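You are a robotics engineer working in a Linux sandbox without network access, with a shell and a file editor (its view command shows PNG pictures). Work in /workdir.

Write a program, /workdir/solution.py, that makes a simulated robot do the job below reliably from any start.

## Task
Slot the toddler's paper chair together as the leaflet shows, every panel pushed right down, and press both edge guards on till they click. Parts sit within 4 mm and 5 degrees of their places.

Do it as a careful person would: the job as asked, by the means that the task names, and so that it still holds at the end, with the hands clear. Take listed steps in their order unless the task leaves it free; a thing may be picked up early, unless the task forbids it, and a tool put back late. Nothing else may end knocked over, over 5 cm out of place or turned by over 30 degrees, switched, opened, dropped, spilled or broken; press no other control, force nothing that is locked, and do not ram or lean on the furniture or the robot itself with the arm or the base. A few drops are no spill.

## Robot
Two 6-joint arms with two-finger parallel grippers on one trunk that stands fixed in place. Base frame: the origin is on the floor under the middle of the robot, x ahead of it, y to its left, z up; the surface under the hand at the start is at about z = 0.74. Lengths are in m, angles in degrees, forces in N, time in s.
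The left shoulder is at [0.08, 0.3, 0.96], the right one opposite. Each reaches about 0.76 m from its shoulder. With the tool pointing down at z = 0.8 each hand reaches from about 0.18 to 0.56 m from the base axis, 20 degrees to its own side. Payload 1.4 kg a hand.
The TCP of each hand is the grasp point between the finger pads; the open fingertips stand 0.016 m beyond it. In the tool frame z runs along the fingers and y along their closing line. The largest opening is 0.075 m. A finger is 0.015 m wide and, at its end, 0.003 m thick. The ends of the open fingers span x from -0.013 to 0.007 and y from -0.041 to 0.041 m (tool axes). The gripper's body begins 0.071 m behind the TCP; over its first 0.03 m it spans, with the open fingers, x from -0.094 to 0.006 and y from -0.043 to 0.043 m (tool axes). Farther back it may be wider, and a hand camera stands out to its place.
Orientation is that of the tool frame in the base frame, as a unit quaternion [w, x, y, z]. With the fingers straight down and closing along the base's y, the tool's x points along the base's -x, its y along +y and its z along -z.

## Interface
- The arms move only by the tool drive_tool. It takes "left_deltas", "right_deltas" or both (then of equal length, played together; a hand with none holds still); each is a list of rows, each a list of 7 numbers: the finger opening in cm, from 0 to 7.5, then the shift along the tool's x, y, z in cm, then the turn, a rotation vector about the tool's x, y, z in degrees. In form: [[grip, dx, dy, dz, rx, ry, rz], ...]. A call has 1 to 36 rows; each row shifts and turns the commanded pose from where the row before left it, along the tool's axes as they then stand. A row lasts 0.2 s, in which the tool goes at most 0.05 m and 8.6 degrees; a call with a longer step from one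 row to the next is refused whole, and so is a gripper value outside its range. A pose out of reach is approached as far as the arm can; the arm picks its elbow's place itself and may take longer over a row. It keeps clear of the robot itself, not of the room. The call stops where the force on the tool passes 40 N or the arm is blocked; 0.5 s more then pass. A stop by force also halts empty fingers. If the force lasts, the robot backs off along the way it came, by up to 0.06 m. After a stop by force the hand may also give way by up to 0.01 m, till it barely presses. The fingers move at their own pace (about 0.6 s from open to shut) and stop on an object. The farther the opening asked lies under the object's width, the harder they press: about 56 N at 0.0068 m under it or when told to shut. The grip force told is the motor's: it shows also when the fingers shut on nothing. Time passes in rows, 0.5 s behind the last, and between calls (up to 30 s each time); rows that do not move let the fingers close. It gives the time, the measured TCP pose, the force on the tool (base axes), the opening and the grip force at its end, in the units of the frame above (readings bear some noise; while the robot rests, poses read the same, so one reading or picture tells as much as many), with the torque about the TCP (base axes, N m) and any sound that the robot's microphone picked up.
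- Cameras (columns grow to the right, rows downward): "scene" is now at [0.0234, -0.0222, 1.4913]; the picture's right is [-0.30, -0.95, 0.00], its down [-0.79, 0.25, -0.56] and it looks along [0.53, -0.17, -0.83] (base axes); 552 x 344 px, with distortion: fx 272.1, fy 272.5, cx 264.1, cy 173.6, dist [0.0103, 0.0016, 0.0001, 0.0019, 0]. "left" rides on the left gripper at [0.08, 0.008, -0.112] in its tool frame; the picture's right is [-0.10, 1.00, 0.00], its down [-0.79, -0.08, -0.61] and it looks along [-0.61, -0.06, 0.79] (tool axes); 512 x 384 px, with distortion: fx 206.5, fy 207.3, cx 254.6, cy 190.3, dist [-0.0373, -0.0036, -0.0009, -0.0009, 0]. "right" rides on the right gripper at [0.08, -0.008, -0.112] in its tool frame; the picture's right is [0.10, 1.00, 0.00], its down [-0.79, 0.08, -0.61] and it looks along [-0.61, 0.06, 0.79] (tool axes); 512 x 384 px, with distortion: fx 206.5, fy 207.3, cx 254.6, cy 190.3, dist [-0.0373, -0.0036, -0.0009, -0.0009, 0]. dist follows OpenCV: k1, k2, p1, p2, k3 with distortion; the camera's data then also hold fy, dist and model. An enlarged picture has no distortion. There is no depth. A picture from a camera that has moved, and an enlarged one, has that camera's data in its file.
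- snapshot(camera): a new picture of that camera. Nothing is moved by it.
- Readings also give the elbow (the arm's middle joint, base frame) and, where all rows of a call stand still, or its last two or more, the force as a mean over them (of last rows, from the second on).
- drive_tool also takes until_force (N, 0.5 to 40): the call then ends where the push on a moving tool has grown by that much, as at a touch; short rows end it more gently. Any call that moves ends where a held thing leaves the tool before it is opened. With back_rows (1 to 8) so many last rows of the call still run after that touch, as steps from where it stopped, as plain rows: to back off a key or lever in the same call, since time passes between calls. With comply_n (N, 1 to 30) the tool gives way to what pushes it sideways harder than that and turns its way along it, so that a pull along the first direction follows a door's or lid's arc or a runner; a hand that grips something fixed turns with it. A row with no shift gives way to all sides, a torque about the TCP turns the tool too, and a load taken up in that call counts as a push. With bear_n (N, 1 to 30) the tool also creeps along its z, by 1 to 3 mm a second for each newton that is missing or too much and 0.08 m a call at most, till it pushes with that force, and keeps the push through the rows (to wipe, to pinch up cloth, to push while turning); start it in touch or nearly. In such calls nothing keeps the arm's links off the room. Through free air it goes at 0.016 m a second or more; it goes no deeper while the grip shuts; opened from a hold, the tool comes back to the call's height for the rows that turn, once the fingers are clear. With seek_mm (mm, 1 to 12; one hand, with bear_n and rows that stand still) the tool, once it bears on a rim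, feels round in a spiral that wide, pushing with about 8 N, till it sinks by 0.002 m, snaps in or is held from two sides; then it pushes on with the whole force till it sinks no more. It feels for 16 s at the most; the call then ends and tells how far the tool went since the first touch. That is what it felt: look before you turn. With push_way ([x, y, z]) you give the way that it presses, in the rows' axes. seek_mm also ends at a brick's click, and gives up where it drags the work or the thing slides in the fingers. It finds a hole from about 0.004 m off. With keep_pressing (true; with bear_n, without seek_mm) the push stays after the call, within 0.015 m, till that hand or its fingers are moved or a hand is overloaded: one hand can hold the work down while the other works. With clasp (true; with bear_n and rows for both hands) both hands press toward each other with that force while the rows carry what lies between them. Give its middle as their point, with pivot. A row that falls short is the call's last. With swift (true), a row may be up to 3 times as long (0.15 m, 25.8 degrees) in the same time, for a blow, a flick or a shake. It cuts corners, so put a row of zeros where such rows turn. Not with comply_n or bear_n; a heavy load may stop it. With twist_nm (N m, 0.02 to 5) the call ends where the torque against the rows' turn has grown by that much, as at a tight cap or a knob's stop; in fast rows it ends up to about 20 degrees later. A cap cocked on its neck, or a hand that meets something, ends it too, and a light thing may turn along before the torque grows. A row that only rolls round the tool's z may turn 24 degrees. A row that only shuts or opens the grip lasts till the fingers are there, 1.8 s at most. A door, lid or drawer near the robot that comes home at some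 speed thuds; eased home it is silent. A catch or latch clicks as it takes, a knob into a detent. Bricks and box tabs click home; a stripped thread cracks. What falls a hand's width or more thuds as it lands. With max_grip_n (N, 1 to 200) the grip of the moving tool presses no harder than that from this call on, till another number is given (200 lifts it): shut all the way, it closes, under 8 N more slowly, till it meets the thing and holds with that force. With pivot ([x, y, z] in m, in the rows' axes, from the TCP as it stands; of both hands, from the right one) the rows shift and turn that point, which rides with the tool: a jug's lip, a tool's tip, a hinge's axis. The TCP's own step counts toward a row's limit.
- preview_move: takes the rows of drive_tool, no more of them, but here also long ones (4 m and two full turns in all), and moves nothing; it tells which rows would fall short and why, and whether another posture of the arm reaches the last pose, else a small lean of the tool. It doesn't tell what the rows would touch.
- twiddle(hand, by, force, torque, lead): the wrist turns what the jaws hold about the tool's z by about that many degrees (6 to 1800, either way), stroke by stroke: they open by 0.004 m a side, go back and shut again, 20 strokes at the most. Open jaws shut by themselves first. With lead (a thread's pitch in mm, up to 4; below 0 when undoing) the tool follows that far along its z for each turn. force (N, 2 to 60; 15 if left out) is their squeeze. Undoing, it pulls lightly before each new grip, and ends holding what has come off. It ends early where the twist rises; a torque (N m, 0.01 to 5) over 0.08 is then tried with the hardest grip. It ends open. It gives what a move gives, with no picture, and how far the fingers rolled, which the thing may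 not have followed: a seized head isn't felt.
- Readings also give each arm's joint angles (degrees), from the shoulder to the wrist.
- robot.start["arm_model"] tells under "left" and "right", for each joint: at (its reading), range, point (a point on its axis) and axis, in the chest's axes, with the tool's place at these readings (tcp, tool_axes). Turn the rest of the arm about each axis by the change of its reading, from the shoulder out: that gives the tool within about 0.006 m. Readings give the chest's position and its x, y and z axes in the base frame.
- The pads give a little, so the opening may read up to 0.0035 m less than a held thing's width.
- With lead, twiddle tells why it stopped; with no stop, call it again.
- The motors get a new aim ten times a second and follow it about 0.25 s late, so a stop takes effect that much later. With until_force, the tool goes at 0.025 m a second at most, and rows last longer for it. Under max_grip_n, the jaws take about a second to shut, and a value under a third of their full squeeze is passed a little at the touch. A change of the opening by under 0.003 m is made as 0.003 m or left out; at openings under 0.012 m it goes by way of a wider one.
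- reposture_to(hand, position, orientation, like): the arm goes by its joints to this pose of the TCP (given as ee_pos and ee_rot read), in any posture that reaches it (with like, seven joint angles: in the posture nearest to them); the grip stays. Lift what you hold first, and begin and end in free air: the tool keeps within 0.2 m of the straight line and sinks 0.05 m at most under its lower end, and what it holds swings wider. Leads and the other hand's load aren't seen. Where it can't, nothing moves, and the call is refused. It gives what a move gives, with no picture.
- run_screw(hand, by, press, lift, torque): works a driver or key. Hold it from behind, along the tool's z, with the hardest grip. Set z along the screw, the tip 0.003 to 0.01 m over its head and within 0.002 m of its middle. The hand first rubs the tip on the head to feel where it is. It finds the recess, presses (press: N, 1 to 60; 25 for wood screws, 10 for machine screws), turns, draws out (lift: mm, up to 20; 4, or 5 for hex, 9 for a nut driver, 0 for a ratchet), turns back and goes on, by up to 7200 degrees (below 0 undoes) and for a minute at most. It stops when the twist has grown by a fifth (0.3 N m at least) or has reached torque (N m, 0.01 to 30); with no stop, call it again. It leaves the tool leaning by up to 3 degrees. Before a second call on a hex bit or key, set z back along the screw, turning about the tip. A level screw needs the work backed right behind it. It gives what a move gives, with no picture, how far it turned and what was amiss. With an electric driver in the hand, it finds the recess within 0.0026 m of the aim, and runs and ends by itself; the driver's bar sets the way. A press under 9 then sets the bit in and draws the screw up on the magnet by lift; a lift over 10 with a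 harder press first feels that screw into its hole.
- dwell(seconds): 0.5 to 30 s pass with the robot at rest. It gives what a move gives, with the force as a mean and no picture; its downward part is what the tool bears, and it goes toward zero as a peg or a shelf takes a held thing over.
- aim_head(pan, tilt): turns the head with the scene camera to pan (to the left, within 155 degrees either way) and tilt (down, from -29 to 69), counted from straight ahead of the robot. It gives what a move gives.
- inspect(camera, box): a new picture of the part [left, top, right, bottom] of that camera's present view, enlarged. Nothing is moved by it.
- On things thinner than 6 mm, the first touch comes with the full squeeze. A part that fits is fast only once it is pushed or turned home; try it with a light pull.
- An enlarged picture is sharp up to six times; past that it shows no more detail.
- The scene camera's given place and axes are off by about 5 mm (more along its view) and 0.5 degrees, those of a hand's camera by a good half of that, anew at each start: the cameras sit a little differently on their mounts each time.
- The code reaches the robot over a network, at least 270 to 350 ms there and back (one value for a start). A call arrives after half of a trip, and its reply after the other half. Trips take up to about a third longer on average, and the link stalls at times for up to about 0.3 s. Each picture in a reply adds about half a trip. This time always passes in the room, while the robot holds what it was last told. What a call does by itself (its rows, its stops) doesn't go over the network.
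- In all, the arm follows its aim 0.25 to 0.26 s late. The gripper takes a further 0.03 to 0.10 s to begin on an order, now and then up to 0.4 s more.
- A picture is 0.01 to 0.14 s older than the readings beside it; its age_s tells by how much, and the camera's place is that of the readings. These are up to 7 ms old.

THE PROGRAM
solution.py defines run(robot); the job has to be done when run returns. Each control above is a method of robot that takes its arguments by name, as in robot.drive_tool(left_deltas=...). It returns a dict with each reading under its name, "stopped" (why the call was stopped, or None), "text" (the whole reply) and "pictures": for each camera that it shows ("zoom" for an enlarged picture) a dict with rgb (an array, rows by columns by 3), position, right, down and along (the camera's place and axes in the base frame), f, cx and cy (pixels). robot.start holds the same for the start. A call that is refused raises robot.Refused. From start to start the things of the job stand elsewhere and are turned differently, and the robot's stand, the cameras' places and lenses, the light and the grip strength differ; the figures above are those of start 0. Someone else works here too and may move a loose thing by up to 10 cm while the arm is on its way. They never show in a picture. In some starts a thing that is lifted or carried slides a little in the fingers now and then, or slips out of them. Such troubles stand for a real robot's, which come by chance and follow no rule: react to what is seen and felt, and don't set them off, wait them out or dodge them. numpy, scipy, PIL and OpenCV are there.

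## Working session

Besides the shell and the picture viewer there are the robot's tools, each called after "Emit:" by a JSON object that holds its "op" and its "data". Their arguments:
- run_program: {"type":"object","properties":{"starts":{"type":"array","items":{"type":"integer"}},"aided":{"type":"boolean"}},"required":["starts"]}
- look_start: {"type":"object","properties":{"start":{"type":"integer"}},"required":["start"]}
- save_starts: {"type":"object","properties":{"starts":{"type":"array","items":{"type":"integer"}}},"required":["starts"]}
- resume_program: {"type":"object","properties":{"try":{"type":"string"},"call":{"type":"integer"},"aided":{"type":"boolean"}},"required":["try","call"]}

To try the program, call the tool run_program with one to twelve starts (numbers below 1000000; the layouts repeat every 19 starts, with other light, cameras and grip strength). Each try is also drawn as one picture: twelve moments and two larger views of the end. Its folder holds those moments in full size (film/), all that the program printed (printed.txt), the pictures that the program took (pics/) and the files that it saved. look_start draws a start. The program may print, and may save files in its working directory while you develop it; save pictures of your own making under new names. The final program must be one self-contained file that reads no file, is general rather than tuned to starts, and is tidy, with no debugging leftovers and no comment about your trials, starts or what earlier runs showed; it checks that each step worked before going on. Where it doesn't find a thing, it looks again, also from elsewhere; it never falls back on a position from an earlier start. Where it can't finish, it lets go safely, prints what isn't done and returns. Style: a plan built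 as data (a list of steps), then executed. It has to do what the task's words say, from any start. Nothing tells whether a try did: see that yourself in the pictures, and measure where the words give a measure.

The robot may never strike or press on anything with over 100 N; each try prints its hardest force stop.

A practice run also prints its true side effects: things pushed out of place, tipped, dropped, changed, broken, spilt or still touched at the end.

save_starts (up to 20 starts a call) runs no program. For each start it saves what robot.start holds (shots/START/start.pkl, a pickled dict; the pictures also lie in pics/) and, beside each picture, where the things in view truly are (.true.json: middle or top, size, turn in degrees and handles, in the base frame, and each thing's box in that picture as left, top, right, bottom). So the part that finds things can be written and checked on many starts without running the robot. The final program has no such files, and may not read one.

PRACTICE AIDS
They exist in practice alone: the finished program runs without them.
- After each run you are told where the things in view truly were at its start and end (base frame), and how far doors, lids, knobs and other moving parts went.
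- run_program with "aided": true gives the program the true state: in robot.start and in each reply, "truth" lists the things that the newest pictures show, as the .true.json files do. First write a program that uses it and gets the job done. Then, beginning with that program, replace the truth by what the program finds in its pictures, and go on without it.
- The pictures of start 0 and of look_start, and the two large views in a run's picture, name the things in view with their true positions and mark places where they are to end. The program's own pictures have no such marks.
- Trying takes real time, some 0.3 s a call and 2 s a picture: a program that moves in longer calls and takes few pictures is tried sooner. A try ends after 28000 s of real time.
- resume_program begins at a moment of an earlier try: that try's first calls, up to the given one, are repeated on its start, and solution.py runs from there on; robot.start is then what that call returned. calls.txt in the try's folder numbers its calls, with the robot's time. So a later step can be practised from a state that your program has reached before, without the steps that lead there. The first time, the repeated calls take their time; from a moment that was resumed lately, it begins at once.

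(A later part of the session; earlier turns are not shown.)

```bash
cd /workdir/dev; wc -l src/*.py
```

```text
    73 src/10_base.py
   129 src/20_shapes.py
   340 src/30_vision.py
   153 src/40_arm.py
   324 src/50_hand.py
   300 src/60_cell.py
   288 src/65_grips.py
   214 src/70_panels.py
   128 src/75_slats.py
   266 src/80_guards.py
    89 src/85_frame.py
    95 src/90_run.py
  2399 total
```

```bash
cd /workdir/dev; cat src/10_base.py src/20_shapes.py
```

```text
"""Slots the toddler's paper chair together and presses its two edge guards on.

Every part is found by fitting its outline to pictures of the head and hand cameras.
The same fit tells where a hand and what it holds truly are, and steers them.
"""
import collections
import contextlib
import functools
import itertools

import cv2
import numpy as np
from scipy.spatial.transform import Rotation

cv2.setNumThreads(1)

MM = 0.001
DEG = np.pi / 180
X, Y, Z = np.eye(3)


# ---------------------------------------------------------------- poses

def pose(turn=None, at=None):
    """A 4 x 4 pose from a rotation (matrix or vector) and a position."""
    T = np.eye(4)
    if turn is not None:
        turn = np.asarray(turn, float)
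        T[:3, :3] = turn if turn.ndim == 2 else cv2.Rodrigues(turn)[0]
    if at is not None:
        T[:3, 3] = at
    return T


def shift(at):
    return pose(None, at)


def inverse(T):
    return pose(T[:3, :3].T, -T[:3, :3].T @ T[:3, 3])


def apply(T, points):
    return np.asarray(points) @ T[:3, :3].T + T[:3, 3]


def turn_of(T):
    return Rotation.from_matrix(T[:3, :3]).as_rotvec()


def twist(A, B):
    """Shift and turn that lead from pose A to pose B, in the axes of A."""
    D = inverse(A) @ B
    return np.r_[D[:3, 3], turn_of(D)]


def moved(T, step):
    return T @ pose(step[3:], step[:3])


def heading(T):
    return np.arctan2(T[1, 0], T[0, 0])


def unit(v):
    return v / np.maximum(np.linalg.norm(v, axis=-1, keepdims=True), 1e-12)


def spread(shift_mm, turn_deg):
    """Standard deviations of a pose, each given once or per axis."""
    return np.r_[np.broadcast_to(shift_mm, 3) * MM, np.broadcast_to(turn_deg, 3) * DEG]


# ---------------------------------------------------------------- shapes (given in mm)

class Shape:
    """Solid boxes, and short pieces of the edges that a camera may see."""

    def __init__(self, boxes, edges=(), piece=9.0, skin=4.0):
        self.skin = skin * MM  # how deep within the boxes an edge may lie
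        self.boxes = np.array(boxes, float).reshape(-1, 3, 2).transpose(0, 2, 1) * MM
        self.hull = np.array([self.boxes[:, 0].min(0), self.boxes[:, 1].max(0)])
        self.corners = np.array(list(itertools.product(*self.hull.T)))
        random, sizes = np.random.default_rng(0), self.boxes[:, 1] - self.boxes[:, 0]
        which = random.choice(len(sizes), 48, p=sizes.prod(1) / sizes.prod(1).sum())
        self.inside = self.boxes[which, 0] + sizes[which] * random.uniform(0.1, 0.9, (48, 3))
        lines = [np.linspace(a, b, int((b - a) / 0.018) + 2) for a, b in self.hull.T + [2 * MM, -2 * MM]]
        self.balls = np.array([(*p, 2 * MM) for p in itertools.product(*lines)
                               if any(v in (line[0], line[-1]) for v, line in zip(p, lines))])
        pieces = []
        for a, b, face1, face2 in edges:
            count = max(1, round(np.linalg.norm(b - a) / piece))
            pieces += [(a + (b - a) * (k + 0.5) / count, 0.42 * (b - a) / count, face1, face2) for k in range(count)]
        pieces = np.array(pieces, float).reshape(-1, 4, 3)
        self.middle, self.half, self.faces = pieces[:, 0] * MM, pieces[:, 1] * MM, pieces[:, 2:]
        self.at_end = (abs(self.middle[:, 0]) > self.hull[1, 0] - 4 * MM) & (abs(unit(self.half)[:, 0]) < 0.8)


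def slotted(x0, x1, z, slots=()):
    """The corners of a level rim; each slot is (middle, width, height of its end)."""
    rim = [(x0, z)]
    for x, width, end in slots:
        rim += [(x - width / 2, z), (x - width / 2, end), (x + width / 2, end), (x + width / 2, z)]
    return rim + [(x1, z)]


def board(top, bottom, middle=0.0, axes=(X, Y, Z), thick=6.0, chamfer=3.0, rims=None):
    """Boxes and edges of a board cut along two rims; rims limits its edges to a range of heights."""
    along, across, up = axes
    boxes, edges, outline = [], [], []
    cuts = sorted({x for x, _ in top + bottom})
    for a, b in zip(cuts, cuts[1:]):
        low, high = ([z for x, z in rim if x <= a][-1] for rim in (bottom, top))
        ends = [along * a + across * (middle - thick / 2) + up * low, along * b + across * (middle + thick / 2) + up * high]
        boxes.append(np.sort(ends, axis=0).T)
    corners = np.array(top + bottom[::-1], float)
    for before, corner, after in zip(np.roll(corners, 1, 0), corners, np.roll(corners, -1, 0)):
        into, out = unit(corner - before), unit(after - corner)
        convex = into[0] * out[1] < into[1] * out[0]
        outline += [corner - chamfer * into, corner + chamfer * out] if convex and chamfer else [corner]
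    points = np.array(outline) @ [along, up] + across * middle
    ways = unit(np.roll(outline, -1, 0) - outline)
    normals = np.c_[-ways[:, 1], ways[:, 0]] @ [along, up]
    side = across * thick / 2
    for k, (a, b) in enumerate(zip(points, np.roll(points, -1, 0))):
        if rims and max(a @ up, b @ up) > rims:
            continue
        edges.append((a - side, a + side, normals[k - 1], normals[k]))
        if np.linalg.norm(b - a) > 4.5:
            edges += [(a + s * side, b + s * side, normals[k], s * across) for s in (-1, 1)]
    return boxes, edges


def block(x, y, z):
    return board(slotted(*x, z[1]), slotted(*x, z[0]), sum(y) / 2, thick=y[1] - y[0], chamfer=0)


def joined(*pieces, **options):
    return Shape([b for boxes, _ in pieces for b in boxes], [e for _, edges in pieces for e in edges], **options)


SEAT, SEAT_TOP = 154.0, 160.0
SIDE_Y = 120.0
BAR_X = (-108.5, 41.5)
RIB_Y = (-60.0, 0.0, 60.0)
CHANNEL_X = (-108.5, -58.5, -8.5, 41.5)
SLAT_X = (83.5, 105.5, 127.5)
SLAT_FOOT = (186.0, 240.0, 294.0)
POST_TOP = 344.0
PLATE = 9.0


def frame_shape():
    notch = SEAT - 25
    top = slotted(-148.5, 69.5, SEAT, [(-129.5, 8, notch), (BAR_X[0], 8, SEAT - 45), (-83.5, 16, notch),
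                                       (-33.5, 16, notch), (16.5, 16, notch), (BAR_X[1], 8, SEAT - 45),
                                       (62.5, 8, notch)])
    for x0, x1, z, x, foot in zip((69.5, 92.5, 114.5), (92.5, 114.5, 148.5), (214, 268, POST_TOP), SLAT_X, SLAT_FOOT):
        top += slotted(x0, x1, z, [(x, 8, foot)])
    sides = [board(top, slotted(-148.5, 148.5, 0), y) for y in (-SIDE_Y, SIDE_Y)]
    back = board(slotted(-117, 117, BACK_TOP), slotted(-117, 117, 0), BACK_X, (Y, X, Z), chamfer=0)
    return joined(*sides, back)


def channel_shape():
    foot = slotted(-146, 146, -26.5, [(x, 8, -4.5) for x in range(-120, 121, 60)])
    legs = [board(slotted(-146, 146, 26.5), foot, y, rims=20) for y in (-21, 21)]
    top = block((-146, 146), (-24, 24), (20.5, 26.5))
    upper = [e for e in top[1] if min(e[0][2], e[1][2]) > 26]
    ends = [(np.array([x, y, -23.5]), np.array([x, y, 26.5]), np.sign(x) * X, np.sign(abs(y) - 21) * np.sign(y) * Y)
            for x in (-146, 146) for y in (-24, -18, 18, 24)]
    return joined(*legs, (top[0], upper + ends))


def guard_shape():
    profile = board(slotted(-6.3, 6.3, 8.3), slotted(-6.3, 6.3, -8.3, [(0, 7.2, 4.3)]), 0, (Y, X, Z), 35.6, 0)
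    return joined(profile, piece=4.0, skin=0.1)


BACK_X, BACK_TOP = 143.5, 260.0
FRAME = frame_shape()
BAR = joined(board(slotted(-146, 146, 45, [(x, 8, 10) for x in RIB_Y]),
                   slotted(-146, 146, -45, [(x, 8, 0) for x in (-SIDE_Y, SIDE_Y)])))
RIB = joined(board(slotted(-108, 108, 35, [(-96, 8, 10), (-50, 16, 10), (0, 16, 10), (50, 16, 10), (96, 8, 10)]),
                   slotted(-108, 108, -35, [(x, 8, 0) for x in (-75, 75)])))
SLAT = joined(board(slotted(-146, 146, 26), slotted(-146, 146, -26, [(x, 8, -10) for x in (-SIDE_Y, SIDE_Y)])))
CHANNEL = channel_shape()
GUARD = guard_shape()
STAND = joined(block((-155, 155), (-140, 140), (0, PLATE)),
               *(block((x - 8, x + 8), (-135, 135), (PLATE, 25)) for x in (-12, 84)))


class Body:
    """A thing at a pose; on is the body that it is slotted into, or the hand that holds it."""

    def __init__(self, name, shape, T, colour="brown", on=None):
        self.name, self.shape, self.T, self.colour, self.on = name, shape, T, colour, on

    def corners(self):
        return apply(self.T, self.shape.corners)
```

```bash
cd /workdir/dev; cat src/50_hand.py
```

```text
# ---------------------------------------------------------------- hands

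PARKED = np.array([-65.0, 10, 85, 70, 90, 0]) * DEG
STIFFNESS = np.array([80.0, 80, 80, 10, 10, 10])  # N m per radian
ROW_SHIFT, ROW_TURN = 0.046, 8.0 * DEG


class Trouble(Exception):
    """A step did not go as it should."""


class Unclear(Trouble):
    """The pictures do not show what they should."""


class Offsets:
    """Learns from pictures how the true joints and tool differ from their readings."""

    TOOL = spread(3, 0.4)

    def __init__(self, arm):
        self.arm, self.seen = arm, []
        self.postures, self.weights, self.tool = np.zeros((0, 6)), np.zeros((0, 6)), np.eye(4)

    def likeness(self, q, ages):
        apart = ((q[:, None] - self.postures) ** 2).sum(2)
        return DEG ** 2 * (2.0 ** 2 + 0.7 ** 2 * np.exp(-apart / 1.5) + 0.25 ** 2 * np.exp(-apart / 0.3 - ages / 2))

    def joints(self, q):
        q = np.atleast_2d(q)
        return self.likeness(q, np.arange(len(self.postures))[::-1]) @ self.weights

    def true(self, q):
        """True tool poses and joint places at joint readings."""
        T, joints = self.arm.forward(q + self.joints(q))
        return T @ self.tool, joints

    def reading(self, T):
        """The joint readings at which the tool truly has these poses, and the room left to the limits."""
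        true, room = self.arm.solve(T @ inverse(self.tool))
        q = true - self.joints(true - self.joints(true))
        return q, np.minimum(room, self.arm.solve(self.arm.forward(q)[0])[1])

    def doubt(self, T):
        """From 0 to 1: how unlike all postures seen so far the one for this pose is."""
        return np.linalg.norm(self.postures - self.reading(T)[0], axis=1).min(initial=1.2) / 1.2

    def learn(self, q, T, sigma):
        self.seen = self.seen[-39:] + [(q, T, sigma, self.arm.slopes(q))]
        postures, poses, sigmas, slopes = (np.array(column) for column in zip(*self.seen))
        count = len(postures)
        self.postures, self.weights, self.tool = postures, np.zeros((count, 6)), np.eye(4)
        alike = self.likeness(postures, abs(np.arange(count)[:, None] - np.arange(count)))
        rows = slopes.reshape(-1, 6)
        gram = (rows @ rows.T * np.kron(alike, np.ones((6, 6))) + np.kron(np.ones((count, count)), np.diag(self.TOOL ** 2)))
        noise, pull = np.hypot(sigmas, spread(0.3, 0.08)).ravel() ** 2, np.zeros((count, 6))
        for _ in range(3):
            guess = self.arm.forward(postures + alike @ self.weights)[0] @ self.tool
            left = np.ravel([twist(A, B) for A, B in zip(guess, poses)]) - noise * pull.ravel()
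            pull += np.linalg.solve(gram + np.diag(noise), left).reshape(count, 6)
            self.weights = np.einsum("nij,ni->nj", slopes, pull)
            self.tool = moved(np.eye(4), self.TOOL ** 2 * pull.sum(0))


class Hand:
    """An arm with its gripper and camera; hold is the pose of its load in the tool."""

    def __init__(self, cell, side):
        self.cell, self.side, self.arm = cell, side, Arm(cell.reading, side)
        self.offsets = Offsets(self.arm)
        self.command, self.opening = self.read(), min(0.075, self.tells("opening"))
        self.load, self.hold, self.width, self.last_grip, self.watching = None, None, 0.0, None, None
        picture = cell.reading["pictures"][side]
        self.camera = View(picture, inverse(self.command) @ camera_pose(picture))

    def tells(self, name):
        return self.cell.reading[f"{self.side}_{name}"]

    def read(self):
        w, *v = self.tells("ee_rot")
        return pose(Rotation.from_quat([*v, w]).as_matrix(), self.tells("ee_pos"))

    def joints(self):
        return self.arm.solve(self.read())[0][0]

    def where(self):
        return self.offsets.true(self.joints())[0][0]

    def take(self, part, hold):
        self.load, self.hold, self.width, part.on = part, hold, float(self.tells("opening")), self
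        part.T = self.where() @ hold

    def bodies(self, q=None):
        """Gripper, camera and links at these joint readings, or where they are now."""
        q = self.joints() if q is None else q
        T = self.offsets.true(q)[0][0]
        return [Body("hand", hand_shape(self.tells("opening")), T), Body("camera", CAMERA_BOOM, T),
                *self.arm.link_bodies(q + self.offsets.joints(q))]

    def bodies_at(self, *poses):
        return [body for q in self.offsets.reading(np.array(poses))[0] for body in self.bodies(q)]

    # ------------------------------------------------------------ moving

    def rows(self, postures):
        """Rows that lead the command through these joint readings, none of them too long."""
        rows = []
        for T in self.arm.forward(postures)[0]:
            for count in range(int(max(np.linalg.norm(twist(self.command, T).reshape(2, 3), axis=1)
                                       / [0.049, 8.5 * DEG])) + 1, 0, -1):
                step = twist(self.command, T) / count
                self.command = moved(self.command, step)
                rows.append([self.opening * 100, *(step[:3] * 100).tolist(), *(step[3:] / DEG).tolist()])
        return rows

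    def play(self, postures, **options):
        """Moves through joint readings. Returns why the move was stopped, if it was."""
        start, rows, self.watching = self.command, self.rows(postures), None
        for first in range(0, len(rows), 36):
            reply = self.cell.call("drive_tool", **{self.side + "_deltas": rows[first:first + 36]}, **options)
            if "row's line" in (reply["stopped"] or ""):
                way = twist(start, self.command)
                self.command = moved(start, way * (twist(start, self.read())[:3] @ way[:3] / max(way[:3] @ way[:3], 1e-9)).clip(0, 1))
                return reply["stopped"]
            if reply["stopped"] or "now the measured" in reply["text"] or "out of reach" in reply["text"]:
                self.command = self.read()
                return reply["stopped"] or "out of reach"
        return None

    def aim(self):
        return self.arm.solve(self.command)[0][0]

    def grip(self, opening, **options):
        self.opening = float(opening)
        self.play(self.aim(), **options)
        return self.tells("opening")

    def straight(self, T, speed=0.1, onward=False, **options):
        """Takes the tool along a line to a true pose; onward keeps the lead that the command has over it."""
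        lead = (self.aim() - self.joints()) * onward
        start = self.offsets.true(self.aim() - lead)[0][0]
        way = twist(start, T)
        count = int(max(np.linalg.norm(way[:3]) / speed * 5, np.linalg.norm(way[3:]) / ROW_TURN * 1.5)) + 1
        postures, room = self.offsets.reading(np.array([moved(start, way * k / count) for k in range(1, count + 1)]))
        if room.min() < -1:
            raise Trouble(f"the {self.side} arm cannot reach there")
        return self.play(postures + lead, **options)

    def leaning(self, q, force):
        """The command at which the joints' springs push the tool with a force."""
        return q + self.arm.slopes(q)[:3].T @ (force @ self.arm.forward(q)[0][0, :3, :3]) / STIFFNESS

    def push(self, force):
        """Pushes for a moment on something that holds the tool up."""
        rest = self.aim()
        way = np.linspace(rest, self.leaning(self.joints(), force), int(np.linalg.norm(force) / 5) + 4)
        way = way[np.cumprod(self.arm.solve(self.arm.forward(way)[0])[1] > -1) > 0]
        self.play(np.vstack([way[1:], way[-1:], way[::-1], rest]))

    def withdraw(self, way, **options):
        """Shifts the tool till the readings show it, however hard the command pressed it against something."""
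        goal = shift(way) @ self.where()
        for _ in range(3):
            if self.straight(goal, **options):
                return
            if (goal - self.where())[:3, 3] @ unit(way) < 0.012:
                return self.take_up_lag()
            self.command = self.read()

    def take_up_lag(self):
        """In free air the command cannot be far from the readings, whatever it was taken to be."""
        lag = twist(self.command, self.read())
        self.command = moved(self.command, lag * np.clip(np.linalg.norm(lag * [1, 1, 1, 0.2, 0.2, 0.2]) / 0.012, 0.1, 1))

    def settle(self, T, within=1.0 * MM):
        """Makes up for the joints' friction till the readings put the tool at a true pose."""
        goal = self.offsets.reading(T)[0][0]
        for _ in range(4):
            off = twist(self.where(), T)
            if np.linalg.norm(off * [1, 1, 0.5, 0.1, 0.1, 0.1]) < within:
                break
            self.play(self.aim() + goal - self.joints())

    def paced(self, corners):
        """Joint readings along a path, one per row, slow at its ends."""
        fine = np.vstack([np.linspace(a, b, 40) for a, b in zip(corners, corners[1:])])
        T = self.arm.forward(fine)[0]
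        turns = Rotation.from_matrix(T[:-1, :3, :3].transpose(0, 2, 1) @ T[1:, :3, :3]).magnitude()
        rows = np.max([np.linalg.norm(np.diff(T[:, :3, 3], axis=0), axis=1) / ROW_SHIFT, turns / ROW_TURN,
                       abs(np.diff(fine, axis=0)).max(1) / (10 * DEG)], axis=0)
        gone = np.r_[0, np.cumsum(rows)]
        steps = np.r_[0.5, np.ones(int(gone[-1])), 0.5]
        marks = np.cumsum(steps) * gone[-1] / steps.sum()
        return np.array([np.interp(marks, gone, joint) for joint in fine.T]).T

    def travel(self, goal, opening=None):
        """Goes round everything to joint readings or to a true pose."""
        if goal.ndim == 2:
            (goal,), (room,) = self.offsets.reading(goal)
            if room < -1:
                raise Trouble(f"the {self.side} arm cannot reach there")
        self.opening = self.opening if opening is None else opening
        self.take_up_lag()
        stopped = self.play(self.paced(self.route(self.aim(), goal)))
        if stopped:
            raise Trouble(f"the {self.side} arm was stopped on its way: {stopped}")
        self.take_up_lag()

    def parked(self):
        return abs(self.aim() - PARKED).max() < 0.1

    def park(self):
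        if not self.parked():
            self.travel(PARKED)

    # ------------------------------------------------------------ keeping clear

    def room(self, q, obstacles, balls):
        """How far links, and balls that ride on the tool, keep from the obstacles at these joint readings."""
        T, joints = self.offsets.true(q)
        links, radii = self.arm.link_balls(joints)
        riding = carried(T, balls)
        own = np.linalg.norm(riding[:, ::3, None] - links[:, None, :7], axis=3) - balls[::3, 3, None] - radii[:7]
        ahead = ((joints[:, 3] - joints[:, 0]) * unit(joints[:, 0] - self.arm.base)).sum(1)
        return np.min([clearance(riding, balls[:, 3], obstacles), clearance(links, radii, obstacles),
                       own.min((1, 2)) + 0.01, ahead - 0.07], axis=0)

    def ease(self, *stations):
        """For candidate tool poses at several stations, each given with an opening and its obstacles:
        the least room to limits (degrees) and obstacles (mm). The fingertips may come closer."""
        least = np.full(len(stations[0][0]), 12.0)
        for poses, opening, obstacles in stations:
            q, room = self.offsets.reading(poses)
            least, balls = np.minimum(least, room), hand_balls(opening)
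            balls[balls[:, 2] > -0.03, 3] -= 10 * MM
            hopeful = np.flatnonzero(least > -3)
            for some in np.array_split(hopeful, len(hopeful) // 100 + 1) if len(hopeful) else ():
                least[some] = np.minimum(least[some], self.room(q[some], obstacles, balls) / MM)
        return least

    def route(self, start, goal):
        """Corners of a short, low and clear path between two joint readings."""
        obstacles = self.cell.obstacles(self)
        balls = hand_balls(max(self.opening, self.tells("opening")))
        if self.load:
            riding = self.load.shape.balls
            balls = np.vstack([balls, np.c_[apply(self.hold, riding[:, :3]), riding[:, 3]]])
        ends = np.array([start, goal])
        at_ends = self.room(ends, obstacles, balls) - 2 * MM

        def reached(a, b):
            """The last clear posture on the way from a to b."""
            q = np.linspace(a, b, int(np.linalg.norm((b - a) * [1, 1, 1, 0.7, 0.6, 0.4]) / 0.04) + 2)
            needed = (at_ends + 0.03 * np.linalg.norm(q[:, None] - ends, axis=2)).min(1).clip(None, 0.03)
            for first in range(0, len(q), 10):
                blocked = self.room(q[first:first + 10], obstacles, balls) < needed[first:first + 10]
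                if blocked.any():
                    return q[max(0, first + blocked.argmax() - 1)]
            return b

        def clear(path):
            return all(reached(a, b) is b for a, b in zip(path, path[1:]))

        if clear([start, goal]):
            return [start, goal]
        path = next(filter(clear, arches(self.arm, start, goal)), None) or explore(self.arm, start, goal, reached)
        return shortened(self.arm, path, clear)


def arches(arm, start, goal):
    """Paths that rise, cross over on a level, perhaps nearer to the robot, and come down; the lowest first."""
    for lift, nearer in sorted(itertools.product((0, 0.02, 0.04, 0.07, 0.11), (0, 0.04, 0.08, 0.12)), key=sum):
        tops = arm.forward([start, goal])[0]
        tops[:, 2, 3] = tops[:, 2, 3].max() + lift
        middle = arm.forward(arm.solve(tops)[0].mean(0))[0][0]
        middle[:3, 3] = tops[:, :3, 3].mean(0) - nearer * X
        corners, room = arm.solve(np.array([tops[0], middle, tops[1]]))
        if room.min() > 0:
            yield [start, *corners, goal]


def explore(arm, start, goal, reached):
    """A clear path, found by two trees that grow toward each other."""
    random = np.random.default_rng(0)

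    def grow(tree, toward):
        path = min(tree, key=lambda p: np.linalg.norm(p[-1] - toward))
        end = reached(path[-1], toward)
        if end is toward or np.linalg.norm(end - path[-1]) > 0.05:
            path = path + [end]
            tree.append(path)
        return path

    trees = [[[start]], [[goal]]]
    for turn in range(600):
        target = start + (goal - start) * (random.integers(2) + random.uniform(-0.4, 0.4)) + [0, -0.15, -0.1, 0.1, 0, 0]
        target += random.normal(size=6) * min(0.7, 0.15 + turn / 150)
        near = grow(trees[turn % 2], target.clip(*arm.span))
        far = grow(trees[1 - turn % 2], near[-1])
        if far[-1] is near[-1]:
            return (near + far[-2::-1])[::-1 if turn % 2 else 1]
    raise Trouble(f"the {arm.side} arm finds no clear way")


def shortened(arm, path, clear):
    """A path with stretches of it replaced by shorter and lower ones that are clear, too."""
    random = np.random.default_rng(0)

    def cost(corners):
        q = np.vstack([np.linspace(a, b, 8) for a, b in zip(corners, corners[1:])])
        steps = np.diff(np.c_[arm.forward(q)[0][:, :3, 3] * [1, 1, 2], 0.1 * q], axis=0)
        return np.linalg.norm(steps, axis=1).sum() + 0.01 * len(corners)

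    for _ in range(150):
        marks = np.sort(random.uniform(-0.5, len(path) - 0.5, 2)).clip(0, len(path) - 1)
        a, b = np.array([np.interp(marks, range(len(path)), joint) for joint in np.transpose(path)]).T
        aside = random.normal(size=(random.integers(2), 6)) * random.uniform(0, 0.25) * np.linalg.norm(b - a)
        stretch = [a, *((a + b) / 2 + aside).clip(*arm.span), b]
        trial = path[:int(np.ceil(marks[0]))] + stretch + path[int(marks[1]) + 1:]
        if cost(trial) < cost(path) and clear(stretch):
            path = trial
    return path
```

```bash
cd /workdir/dev; cat src/60_cell.py
```

```text
# ---------------------------------------------------------------- what stands where

TABLE_TOP = 0.74
HEAD_AIMS = (0, 53), (8, 58), (-6, 50)
ON_TABLE = spread([2, 2, 0.3], [0.05, 0.05, 0.4])
FALLEN_SPREAD = spread(4, [6, 1.5, 1.5])
IN_HAND = spread([3, 2, 3], [0.6, 2.5, 0.6]), spread([3, 2, 3], [2.2, 2.5, 1])  # thin things, wide things
TABLE = Body("table", Shape([((-300, 1500), (-1500, 1500), (640, 740))]), np.eye(4))
TRUNK = Body("trunk", Shape([((-300, 170), (-450, 450), (640, 862)), ((-300, 10), (-70, 70), (640, 1600)),
                             ((-300, 80), (-110, 110), (1400, 1600))]), np.eye(4))
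RACK = [("rear bar", BAR, 0, -119, "brown"), ("front bar", BAR, 0, -85, "brown"),  # panels in the stand's axes
        ("right rib", RIB, 40, -51, "brown"), ("middle rib", RIB, 40, -17, "brown"), ("left rib", RIB, 40, 17, "brown"),
        ("yellow slat", SLAT, 0, 51, "yellow"), ("green slat", SLAT, 0, 85, "green"), ("red slat", SLAT, 0, 119, "red")]
SHAPES = {"channel": CHANNEL, **{name: shape for name, shape, *_ in RACK}}


class Cell:
    """The robot and everything on its table."""

    def __init__(self, robot):
        self.robot, self.reading = robot, dict(robot.start)
        self.left, self.right = self.hands = Hand(self, "left"), Hand(self, "right")
        self.head_fix, self.wide = np.eye(4), None
        self.frame = Body("frame", FRAME, shift(Z * TABLE_TOP))
        self.stand = Body("stand", STAND, shift(Z * TABLE_TOP), "grey")
        self.things = [self.frame, self.stand, *self.racked()]
        self.beyond, self.lost, self.heard = [], [], ""

    def call(self, control, **arguments):
        try:
            reply = getattr(self.robot, control)(**arguments)
        except self.robot.Refused as refusal:
            raise Trouble(f"{control} was refused: {refusal}") from None
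        self.reading.update(reply)
        self.heard += str(reply.get("heard") or "")
        for hand in self.hands:
            if hand.load:
                hand.load.T = hand.where() @ hand.hold
                if hand.tells("opening") < hand.width - 3.5 * MM:
                    part, part.on, hand.load, hand.command = hand.load, None, None, hand.read()
                    raise Trouble(f"the {part.name} slipped out of the {hand.side} hand")
        return reply

    def racked(self):
        """The panels as the stand holds them."""
        return [Body(name, shape, self.stand.T @ shift([x * MM, y * MM, PLATE * MM - shape.hull[0, 2]]), colour, self.stand)
                for name, shape, x, y, colour in RACK]

    def waiting(self, name):
        """The parts of this name that are not in the chair yet."""
        parts = [body for body in self.things if body.name == name and body.on is not self.frame]
        if not parts:
            raise Trouble(f"the {name} is not found")
        return parts

    def placed(self, name, place):
        """The part of this name that was let go at a place in the chair, if there is one."""
        return next((part for part in self.group(self.frame) if part.name == name
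                     and np.linalg.norm((part.T - self.frame.T @ place)[:2, 3]) < 0.02), None)

    def group(self, body):
        return [body] + [part for part in self.things if part.on is body]

    def holder(self):
        return next((hand for hand in self.hands if hand.load), None)

    def other(self, hand):
        return self.right if hand is self.left else self.left

    def fixtures(self, but=None):
        return [TABLE, TRUNK, *self.beyond, *(body for body in self.things if body is not but)]

    def obstacles(self, hand):
        return self.fixtures(hand.load) + self.other(hand).bodies()

    def make_way(self, hand):
        """Parks the other hand."""
        self.other(hand).park()

    # ------------------------------------------------------------ pictures

    def head_view(self, points=None):
        """The scene camera's picture, enlarged on these points if any are given."""
        if points is None:
            picture = self.call("snapshot", camera="scene")["pictures"]["scene"]
        else:
            picture = self.call("inspect", camera="scene", box=self.wide.box_round(points, 6))["pictures"]["zoom"]
        return View(picture, camera_pose(picture) @ self.head_fix, self.left.bodies() + self.right.bodies())

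    def hand_view(self, hand, points=None):
        if points is None:
            picture = self.call("snapshot", camera=hand.side)["pictures"][hand.side]
        else:
            box = hand.camera.box_round(apply(inverse(hand.where()), points), 2.5)
            picture = self.call("inspect", camera=hand.side, box=box)["pictures"]["zoom"]
        covers = hand.bodies()[:1] + self.other(hand).bodies()
        return View(picture, hand.where() @ inverse(hand.read()) @ camera_pose(picture), covers)

    def observe(self, hand, points, loose=(), detail=None, apart=None):
        """Corrects the places of a hand, its load and the things around from new pictures, and returns these.

        The scene camera is enlarged on points, the hand's on detail. loose pairs parts with how far they may be off;
        apart is a part that is left out of it.
        """
        near = [self.hand_view(hand)] + ([] if detail is None else [self.hand_view(hand, detail)])
        views = near + [self.head_view(points)]
        known = [b for b in self.things if b is not apart]
        standing = [b for b in known if b.on is not hand]
        tool = Body("tool", None, hand.where())
        held = [hand.load] if hand.load else []
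        freedoms = [Freedom(self.group(b), b.T, ON_TABLE) for b in standing if not b.on]
        for freedom in freedoms[:2]:
            members = [b for b in freedom.members if b is not apart]
            if agreement(views[-1:], members, self.things)[1] > 100:
                if match(freedom, views[-1:], members, self.things, (0.9, 4), 0.68) < (0.55 if members[1:] else 0.45):
                    raise Unclear(f"the {members[0].name} is not where it was")
        doubt = hand.offsets.doubt(tool.T)
        freedoms.append(Freedom([tool, *near, *(v.covers[0] for v in near), *held], tool.T, spread(3 + 5 * doubt, 0.9 + 1.4 * doubt)))
        match(freedoms[-1], near, standing, self.things, (1, 1.6, 2.6), 0.66)
        singles = [Freedom([part], part.T, sigma) for part, sigma in loose]
        for single in singles:
            match(single, views, single.members, self.things, (1, 2.5), 0.66)
        for part in held:
            singles.append(Freedom([part], tool.T, IN_HAND[hand.width > 0.02]))
            plain = agreement(views[-1:], held, self.things)[1] > 45
            match(singles[-1], views, held, self.things, (0.4, 1, 2.5) if plain else (0.1, 1, 2.5), 0.8 if plain else 0.5)
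        sigmas = refine(freedoms + singles, views, known, self.things, (3, 3, 2, 2, 2, 2))
        share, count = agreement(near, standing, self.things)
        if share > 0.52 and count >= 20:
            hand.offsets.learn(hand.joints(), tool.T, sigmas[len(freedoms) - 1])
        elif count >= 100:
            raise Unclear(f"the {hand.side} hand's camera does not show what it should")
        self.note_holds()
        return views

    def note_holds(self):
        for hand in self.hands:
            if hand.load:
                hand.hold = inverse(hand.where()) @ hand.load.T

    def measure(self, hand, part, sigma, points, detail, guesses=(np.eye(4),)):
        """Fits a part to the pictures of an idle hand and of the head, from each of some guesses in its own axes.

        Returns the share of its edges that agree.
        """
        views, fits = self.observe(hand, points, (), detail, part), []
        for part.T in part.T @ np.array(guesses):
            share = match(Freedom([part], part.T, sigma), views, [part], self.things, (0.3, 1, 1.8), 0.8)
            if part.shape is SLAT:
                slide(views[-1], part, self.things)
                share = match(Freedom([part], part.T, sigma), views, [part], self.things, (0.3,), 0.8)
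            fits.append((share, part.T))
        print("   guesses", np.round([share for share, _ in fits], 2))
        share, part.T = max(fits, key=lambda fit: fit[0])
        self.note_holds()
        print("   measured", round(share, 2), ["%.2f/%d" % agreement([v], [part], self.things) for v in views])
        return share

    # ------------------------------------------------------------ finding things

    def find(self, body, xs, ys, yaws):
        """Finds the frame or the stand, with all that is slotted into it. Returns the view that shows it."""
        group = self.group(body)

        def candidates():
            if self.beyond:
                yield body.T, 0.68
            yield from ((T, 0.55) for T in itertools.islice(sweep(self.wide, group, xs, ys, yaws * DEG), 4))

        for T, enough in candidates():
            freedom = Freedom(group, body.T, ON_TABLE)
            freedom.move_to(T)
            view = self.head_view(np.vstack([member.corners() for member in group]))
            before, fine = view.T, Freedom(group, body.T, spread([6, 6, 0.1], [0.01, 0.01, 1.5]))
            search(fine, [view], group)
            refine([fine, Freedom([view], view.T, self.head_spread())], [view], group)
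            if agreement([view], group, self.things if self.beyond else group)[0] > enough:
                view.T = before
                return view
            Freedom(group, body.T, ON_TABLE).move_to(freedom.home)
        if self.beyond and group == [self.stand]:
            return self.head_view(body.corners())
        raise Unclear(f"the {body.name} is not found")

    def head_spread(self):
        return spread([4, 4, 7], 0.4) * (0.1 if self.beyond else 1)

    def find_furniture(self):
        """Finds frame and stand, and levels the scene camera by them."""
        views = [self.find(self.frame, np.arange(0.28, 0.7, 0.008), np.arange(-0.28, 0.3, 0.008), np.arange(-42, 43, 3))]
        views.append(self.find(self.stand, np.arange(0.26, 0.7, 0.01), self.frame.T[1, 3] + np.arange(0.22, 0.5, 0.006),
                               np.arange(-27, 28, 3)))
        before = views[0].T
        freedoms = [Freedom(self.group(b), b.T, spread([8, 8, 0.1], [0.01, 0.01, 1.5])) for b in (self.frame, self.stand)]
        freedoms.append(Freedom(views, before, self.head_spread()))
        refine(freedoms, views, self.group(self.frame) + self.group(self.stand), reaches=(7, 6, 5, 4, 3, 2, 2, 2))
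        self.head_fix = self.head_fix @ inverse(before) @ views[0].T
        self.wide.T = self.wide.T @ inverse(before) @ views[0].T

    def missing(self, name):
        return (len(CHANNEL_X) if name == "channel" else 1) - sum(body.name == name for body in self.things)

    def find_channels(self):
        """Finds the channels that still lie to the right of the frame."""
        probe = Body("channel", CHANNEL, shift(Z * (TABLE_TOP + PLATE * MM - CHANNEL.hull[0, 2])))
        top = np.array(list(itertools.product(np.linspace(-135, 135, 10), (-15, 0, 15), [26.5]))) * MM
        self.wide.blank("brown", self.things, probe.corners()[:, 2].max())
        places = sweep(self.wide, [probe], np.arange(0.24, 0.7, 0.008), np.arange(-0.75, self.frame.T[1, 3] - 0.1, 0.005),
                       np.arange(-45, 46, 3) * DEG, self.things[:], top)
        found = []
        for T in itertools.islice((T for T in places if overlap(Body("channel", CHANNEL, T), found) < 0.3), 10):
            channel = Body("channel", CHANNEL, T)
            view = self.head_view(channel.corners())
            freedom = Freedom([channel], T @ shift(Z * CHANNEL.hull[1, 2]), spread([6, 5, 2], [5, 0.4, 2]))
            search(freedom, [view], [channel], self.things, 900)
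            refine([freedom], [view], [channel], self.things)
            print("   channel", channel.T[:3, 3].round(3), "%.2f/%d" % agreement([view], [channel], self.things), "%.2f/%d" % agreement([view], [channel], self.things, True))
            if overlap(channel, found) < 0.05 and agreement([view], [channel], self.things)[0] > 0.6:
                found.append(channel)
                self.things.append(channel)
            if not self.missing("channel"):
                break

    def fallen_poses(self, part):
        """Likely poses round where a part was lost: upright, leaning or flat, on the table, the stand or the seat."""
        xs, ys = (middle + np.arange(-0.12, 0.121, step) for middle, step in zip(part.T[:2, 3], (0.008, 0.005)))
        yaws, view = heading(part.T) + np.arange(-36, 37, 3) * DEG, self.head_view()
        others = [body for body in self.things if body is not self.stand]
        for floor, roll in itertools.product((15, SEAT_TOP), np.arange(-90, 91, 30) * DEG):
            below = apply(pose(X * roll), part.shape.corners)[:, 2].min()
            probe = Body(part.name, part.shape, shift(Z * (TABLE_TOP + floor * MM - below)), part.colour)
            yield from itertools.islice(sweep(view, [probe], xs, ys, yaws, others, roll=roll), 3 if floor < 99 else 1)

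    def find_fallen(self, part):
        """Looks for the pose of a lost part that explains the most of the picture. Returns whether there is one."""
        places = [self.frame.T @ step.place for step in PLAN if step.part == part.name]
        poses = places + list(self.fallen_poses(part))
        view = self.head_view(np.vstack([apply(T, part.shape.corners) for T in poses[len(places):]]))

        def explained(bodies):
            share, count = agreement([view], bodies, bodies)
            return (share - 0.5) * count

        fits, plain = [], explained(self.things)
        for T in poses:
            probe = Body(part.name, part.shape, T, part.colour)
            share = match(Freedom([probe], T, FALLEN_SPREAD), [view], [probe], self.things, (1,), 1)
            if share > 0.55 and overlap(probe, [b for b in self.things if b.shape is part.shape]) < 0.3:
                fits.append((explained(self.things + [probe]) - plain, probe))
        for gain, probe in sorted(fits, key=lambda fit: -fit[0])[:3]:
            close = self.head_view(probe.corners())
            share = match(Freedom([probe], probe.T, FALLEN_SPREAD), [close], [probe], self.things, (0.3, 1), 0.85)
            print("   fallen", part.name, round(gain), round(share, 2), probe.T[:3, 3].round(3), round(heading(probe.T) / DEG), probe.T[2, :3].round(2))
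            if gain > 8 and share > 0.7:
                if any(abs(twist(T, probe.T)[:2]).max() < 0.008 for T in places) and probe.T[2, 2] > 0.95:
                    probe.on = self.frame
                self.things.append(probe)
                return True
        return False

    def survey(self):
        """With both arms parked: finds everything that is not in a hand, with the head turned otherwise if need be."""
        self.lost += [body for body in self.things if not body.on and body.name in SHAPES]
        for aim in HEAD_AIMS:
            self.call("aim_head", pan=aim[0], tilt=aim[1])
            self.wide = self.head_view()
            self.things = [b for b in self.things if b.on or b in (self.frame, self.stand)]
            try:
                self.find_furniture()
            except Unclear:
                if aim == HEAD_AIMS[-1]:
                    raise
                continue
            if self.missing("channel"):
                self.find_channels()
            for part in self.lost:
                if self.missing(part.name) and overlap(part, [b for b in self.things if b.name == part.name]) < 0.5:
                    self.find_fallen(part)
            if not any(map(self.missing, SHAPES)):
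                self.lost = []
                break
        self.beyond = self.beyond or self.unknown_ground()

    def unknown_ground(self):
        """Boxes that keep the arms from whatever else stands behind the channels or left of the stand."""
        back = max(channel.corners()[:, 0].max() for channel in self.waiting("channel")) / MM + 30
        side, left = (f(b.corners()[:, 1]) / MM for f, b in ((np.min, self.frame), (np.max, self.stand)))
        return [Body("beyond", Shape([box]), np.eye(4)) for box in (((back, 1200), (-900, side - 30), (740, 1010)),
                                                                  ((100, 1200), (left + 50, 1200), (740, 870)))]

    def open_view(self):
        """Raises both hands and swings them out of the scene camera's way."""
        rows = {}
        for hand in self.hands:
            raised = hand.arm.solve(shift(Z * 0.12) @ hand.command)[0][0]
            rows[hand.side + "_deltas"] = hand.rows(hand.paced([hand.aim(), raised, PARKED]))
        length = max(map(len, rows.values()))
        self.call("drive_tool", **{k: r + [[r[-1][0], 0, 0, 0, 0, 0, 0]] * (length - len(r)) for k, r in rows.items()})
```

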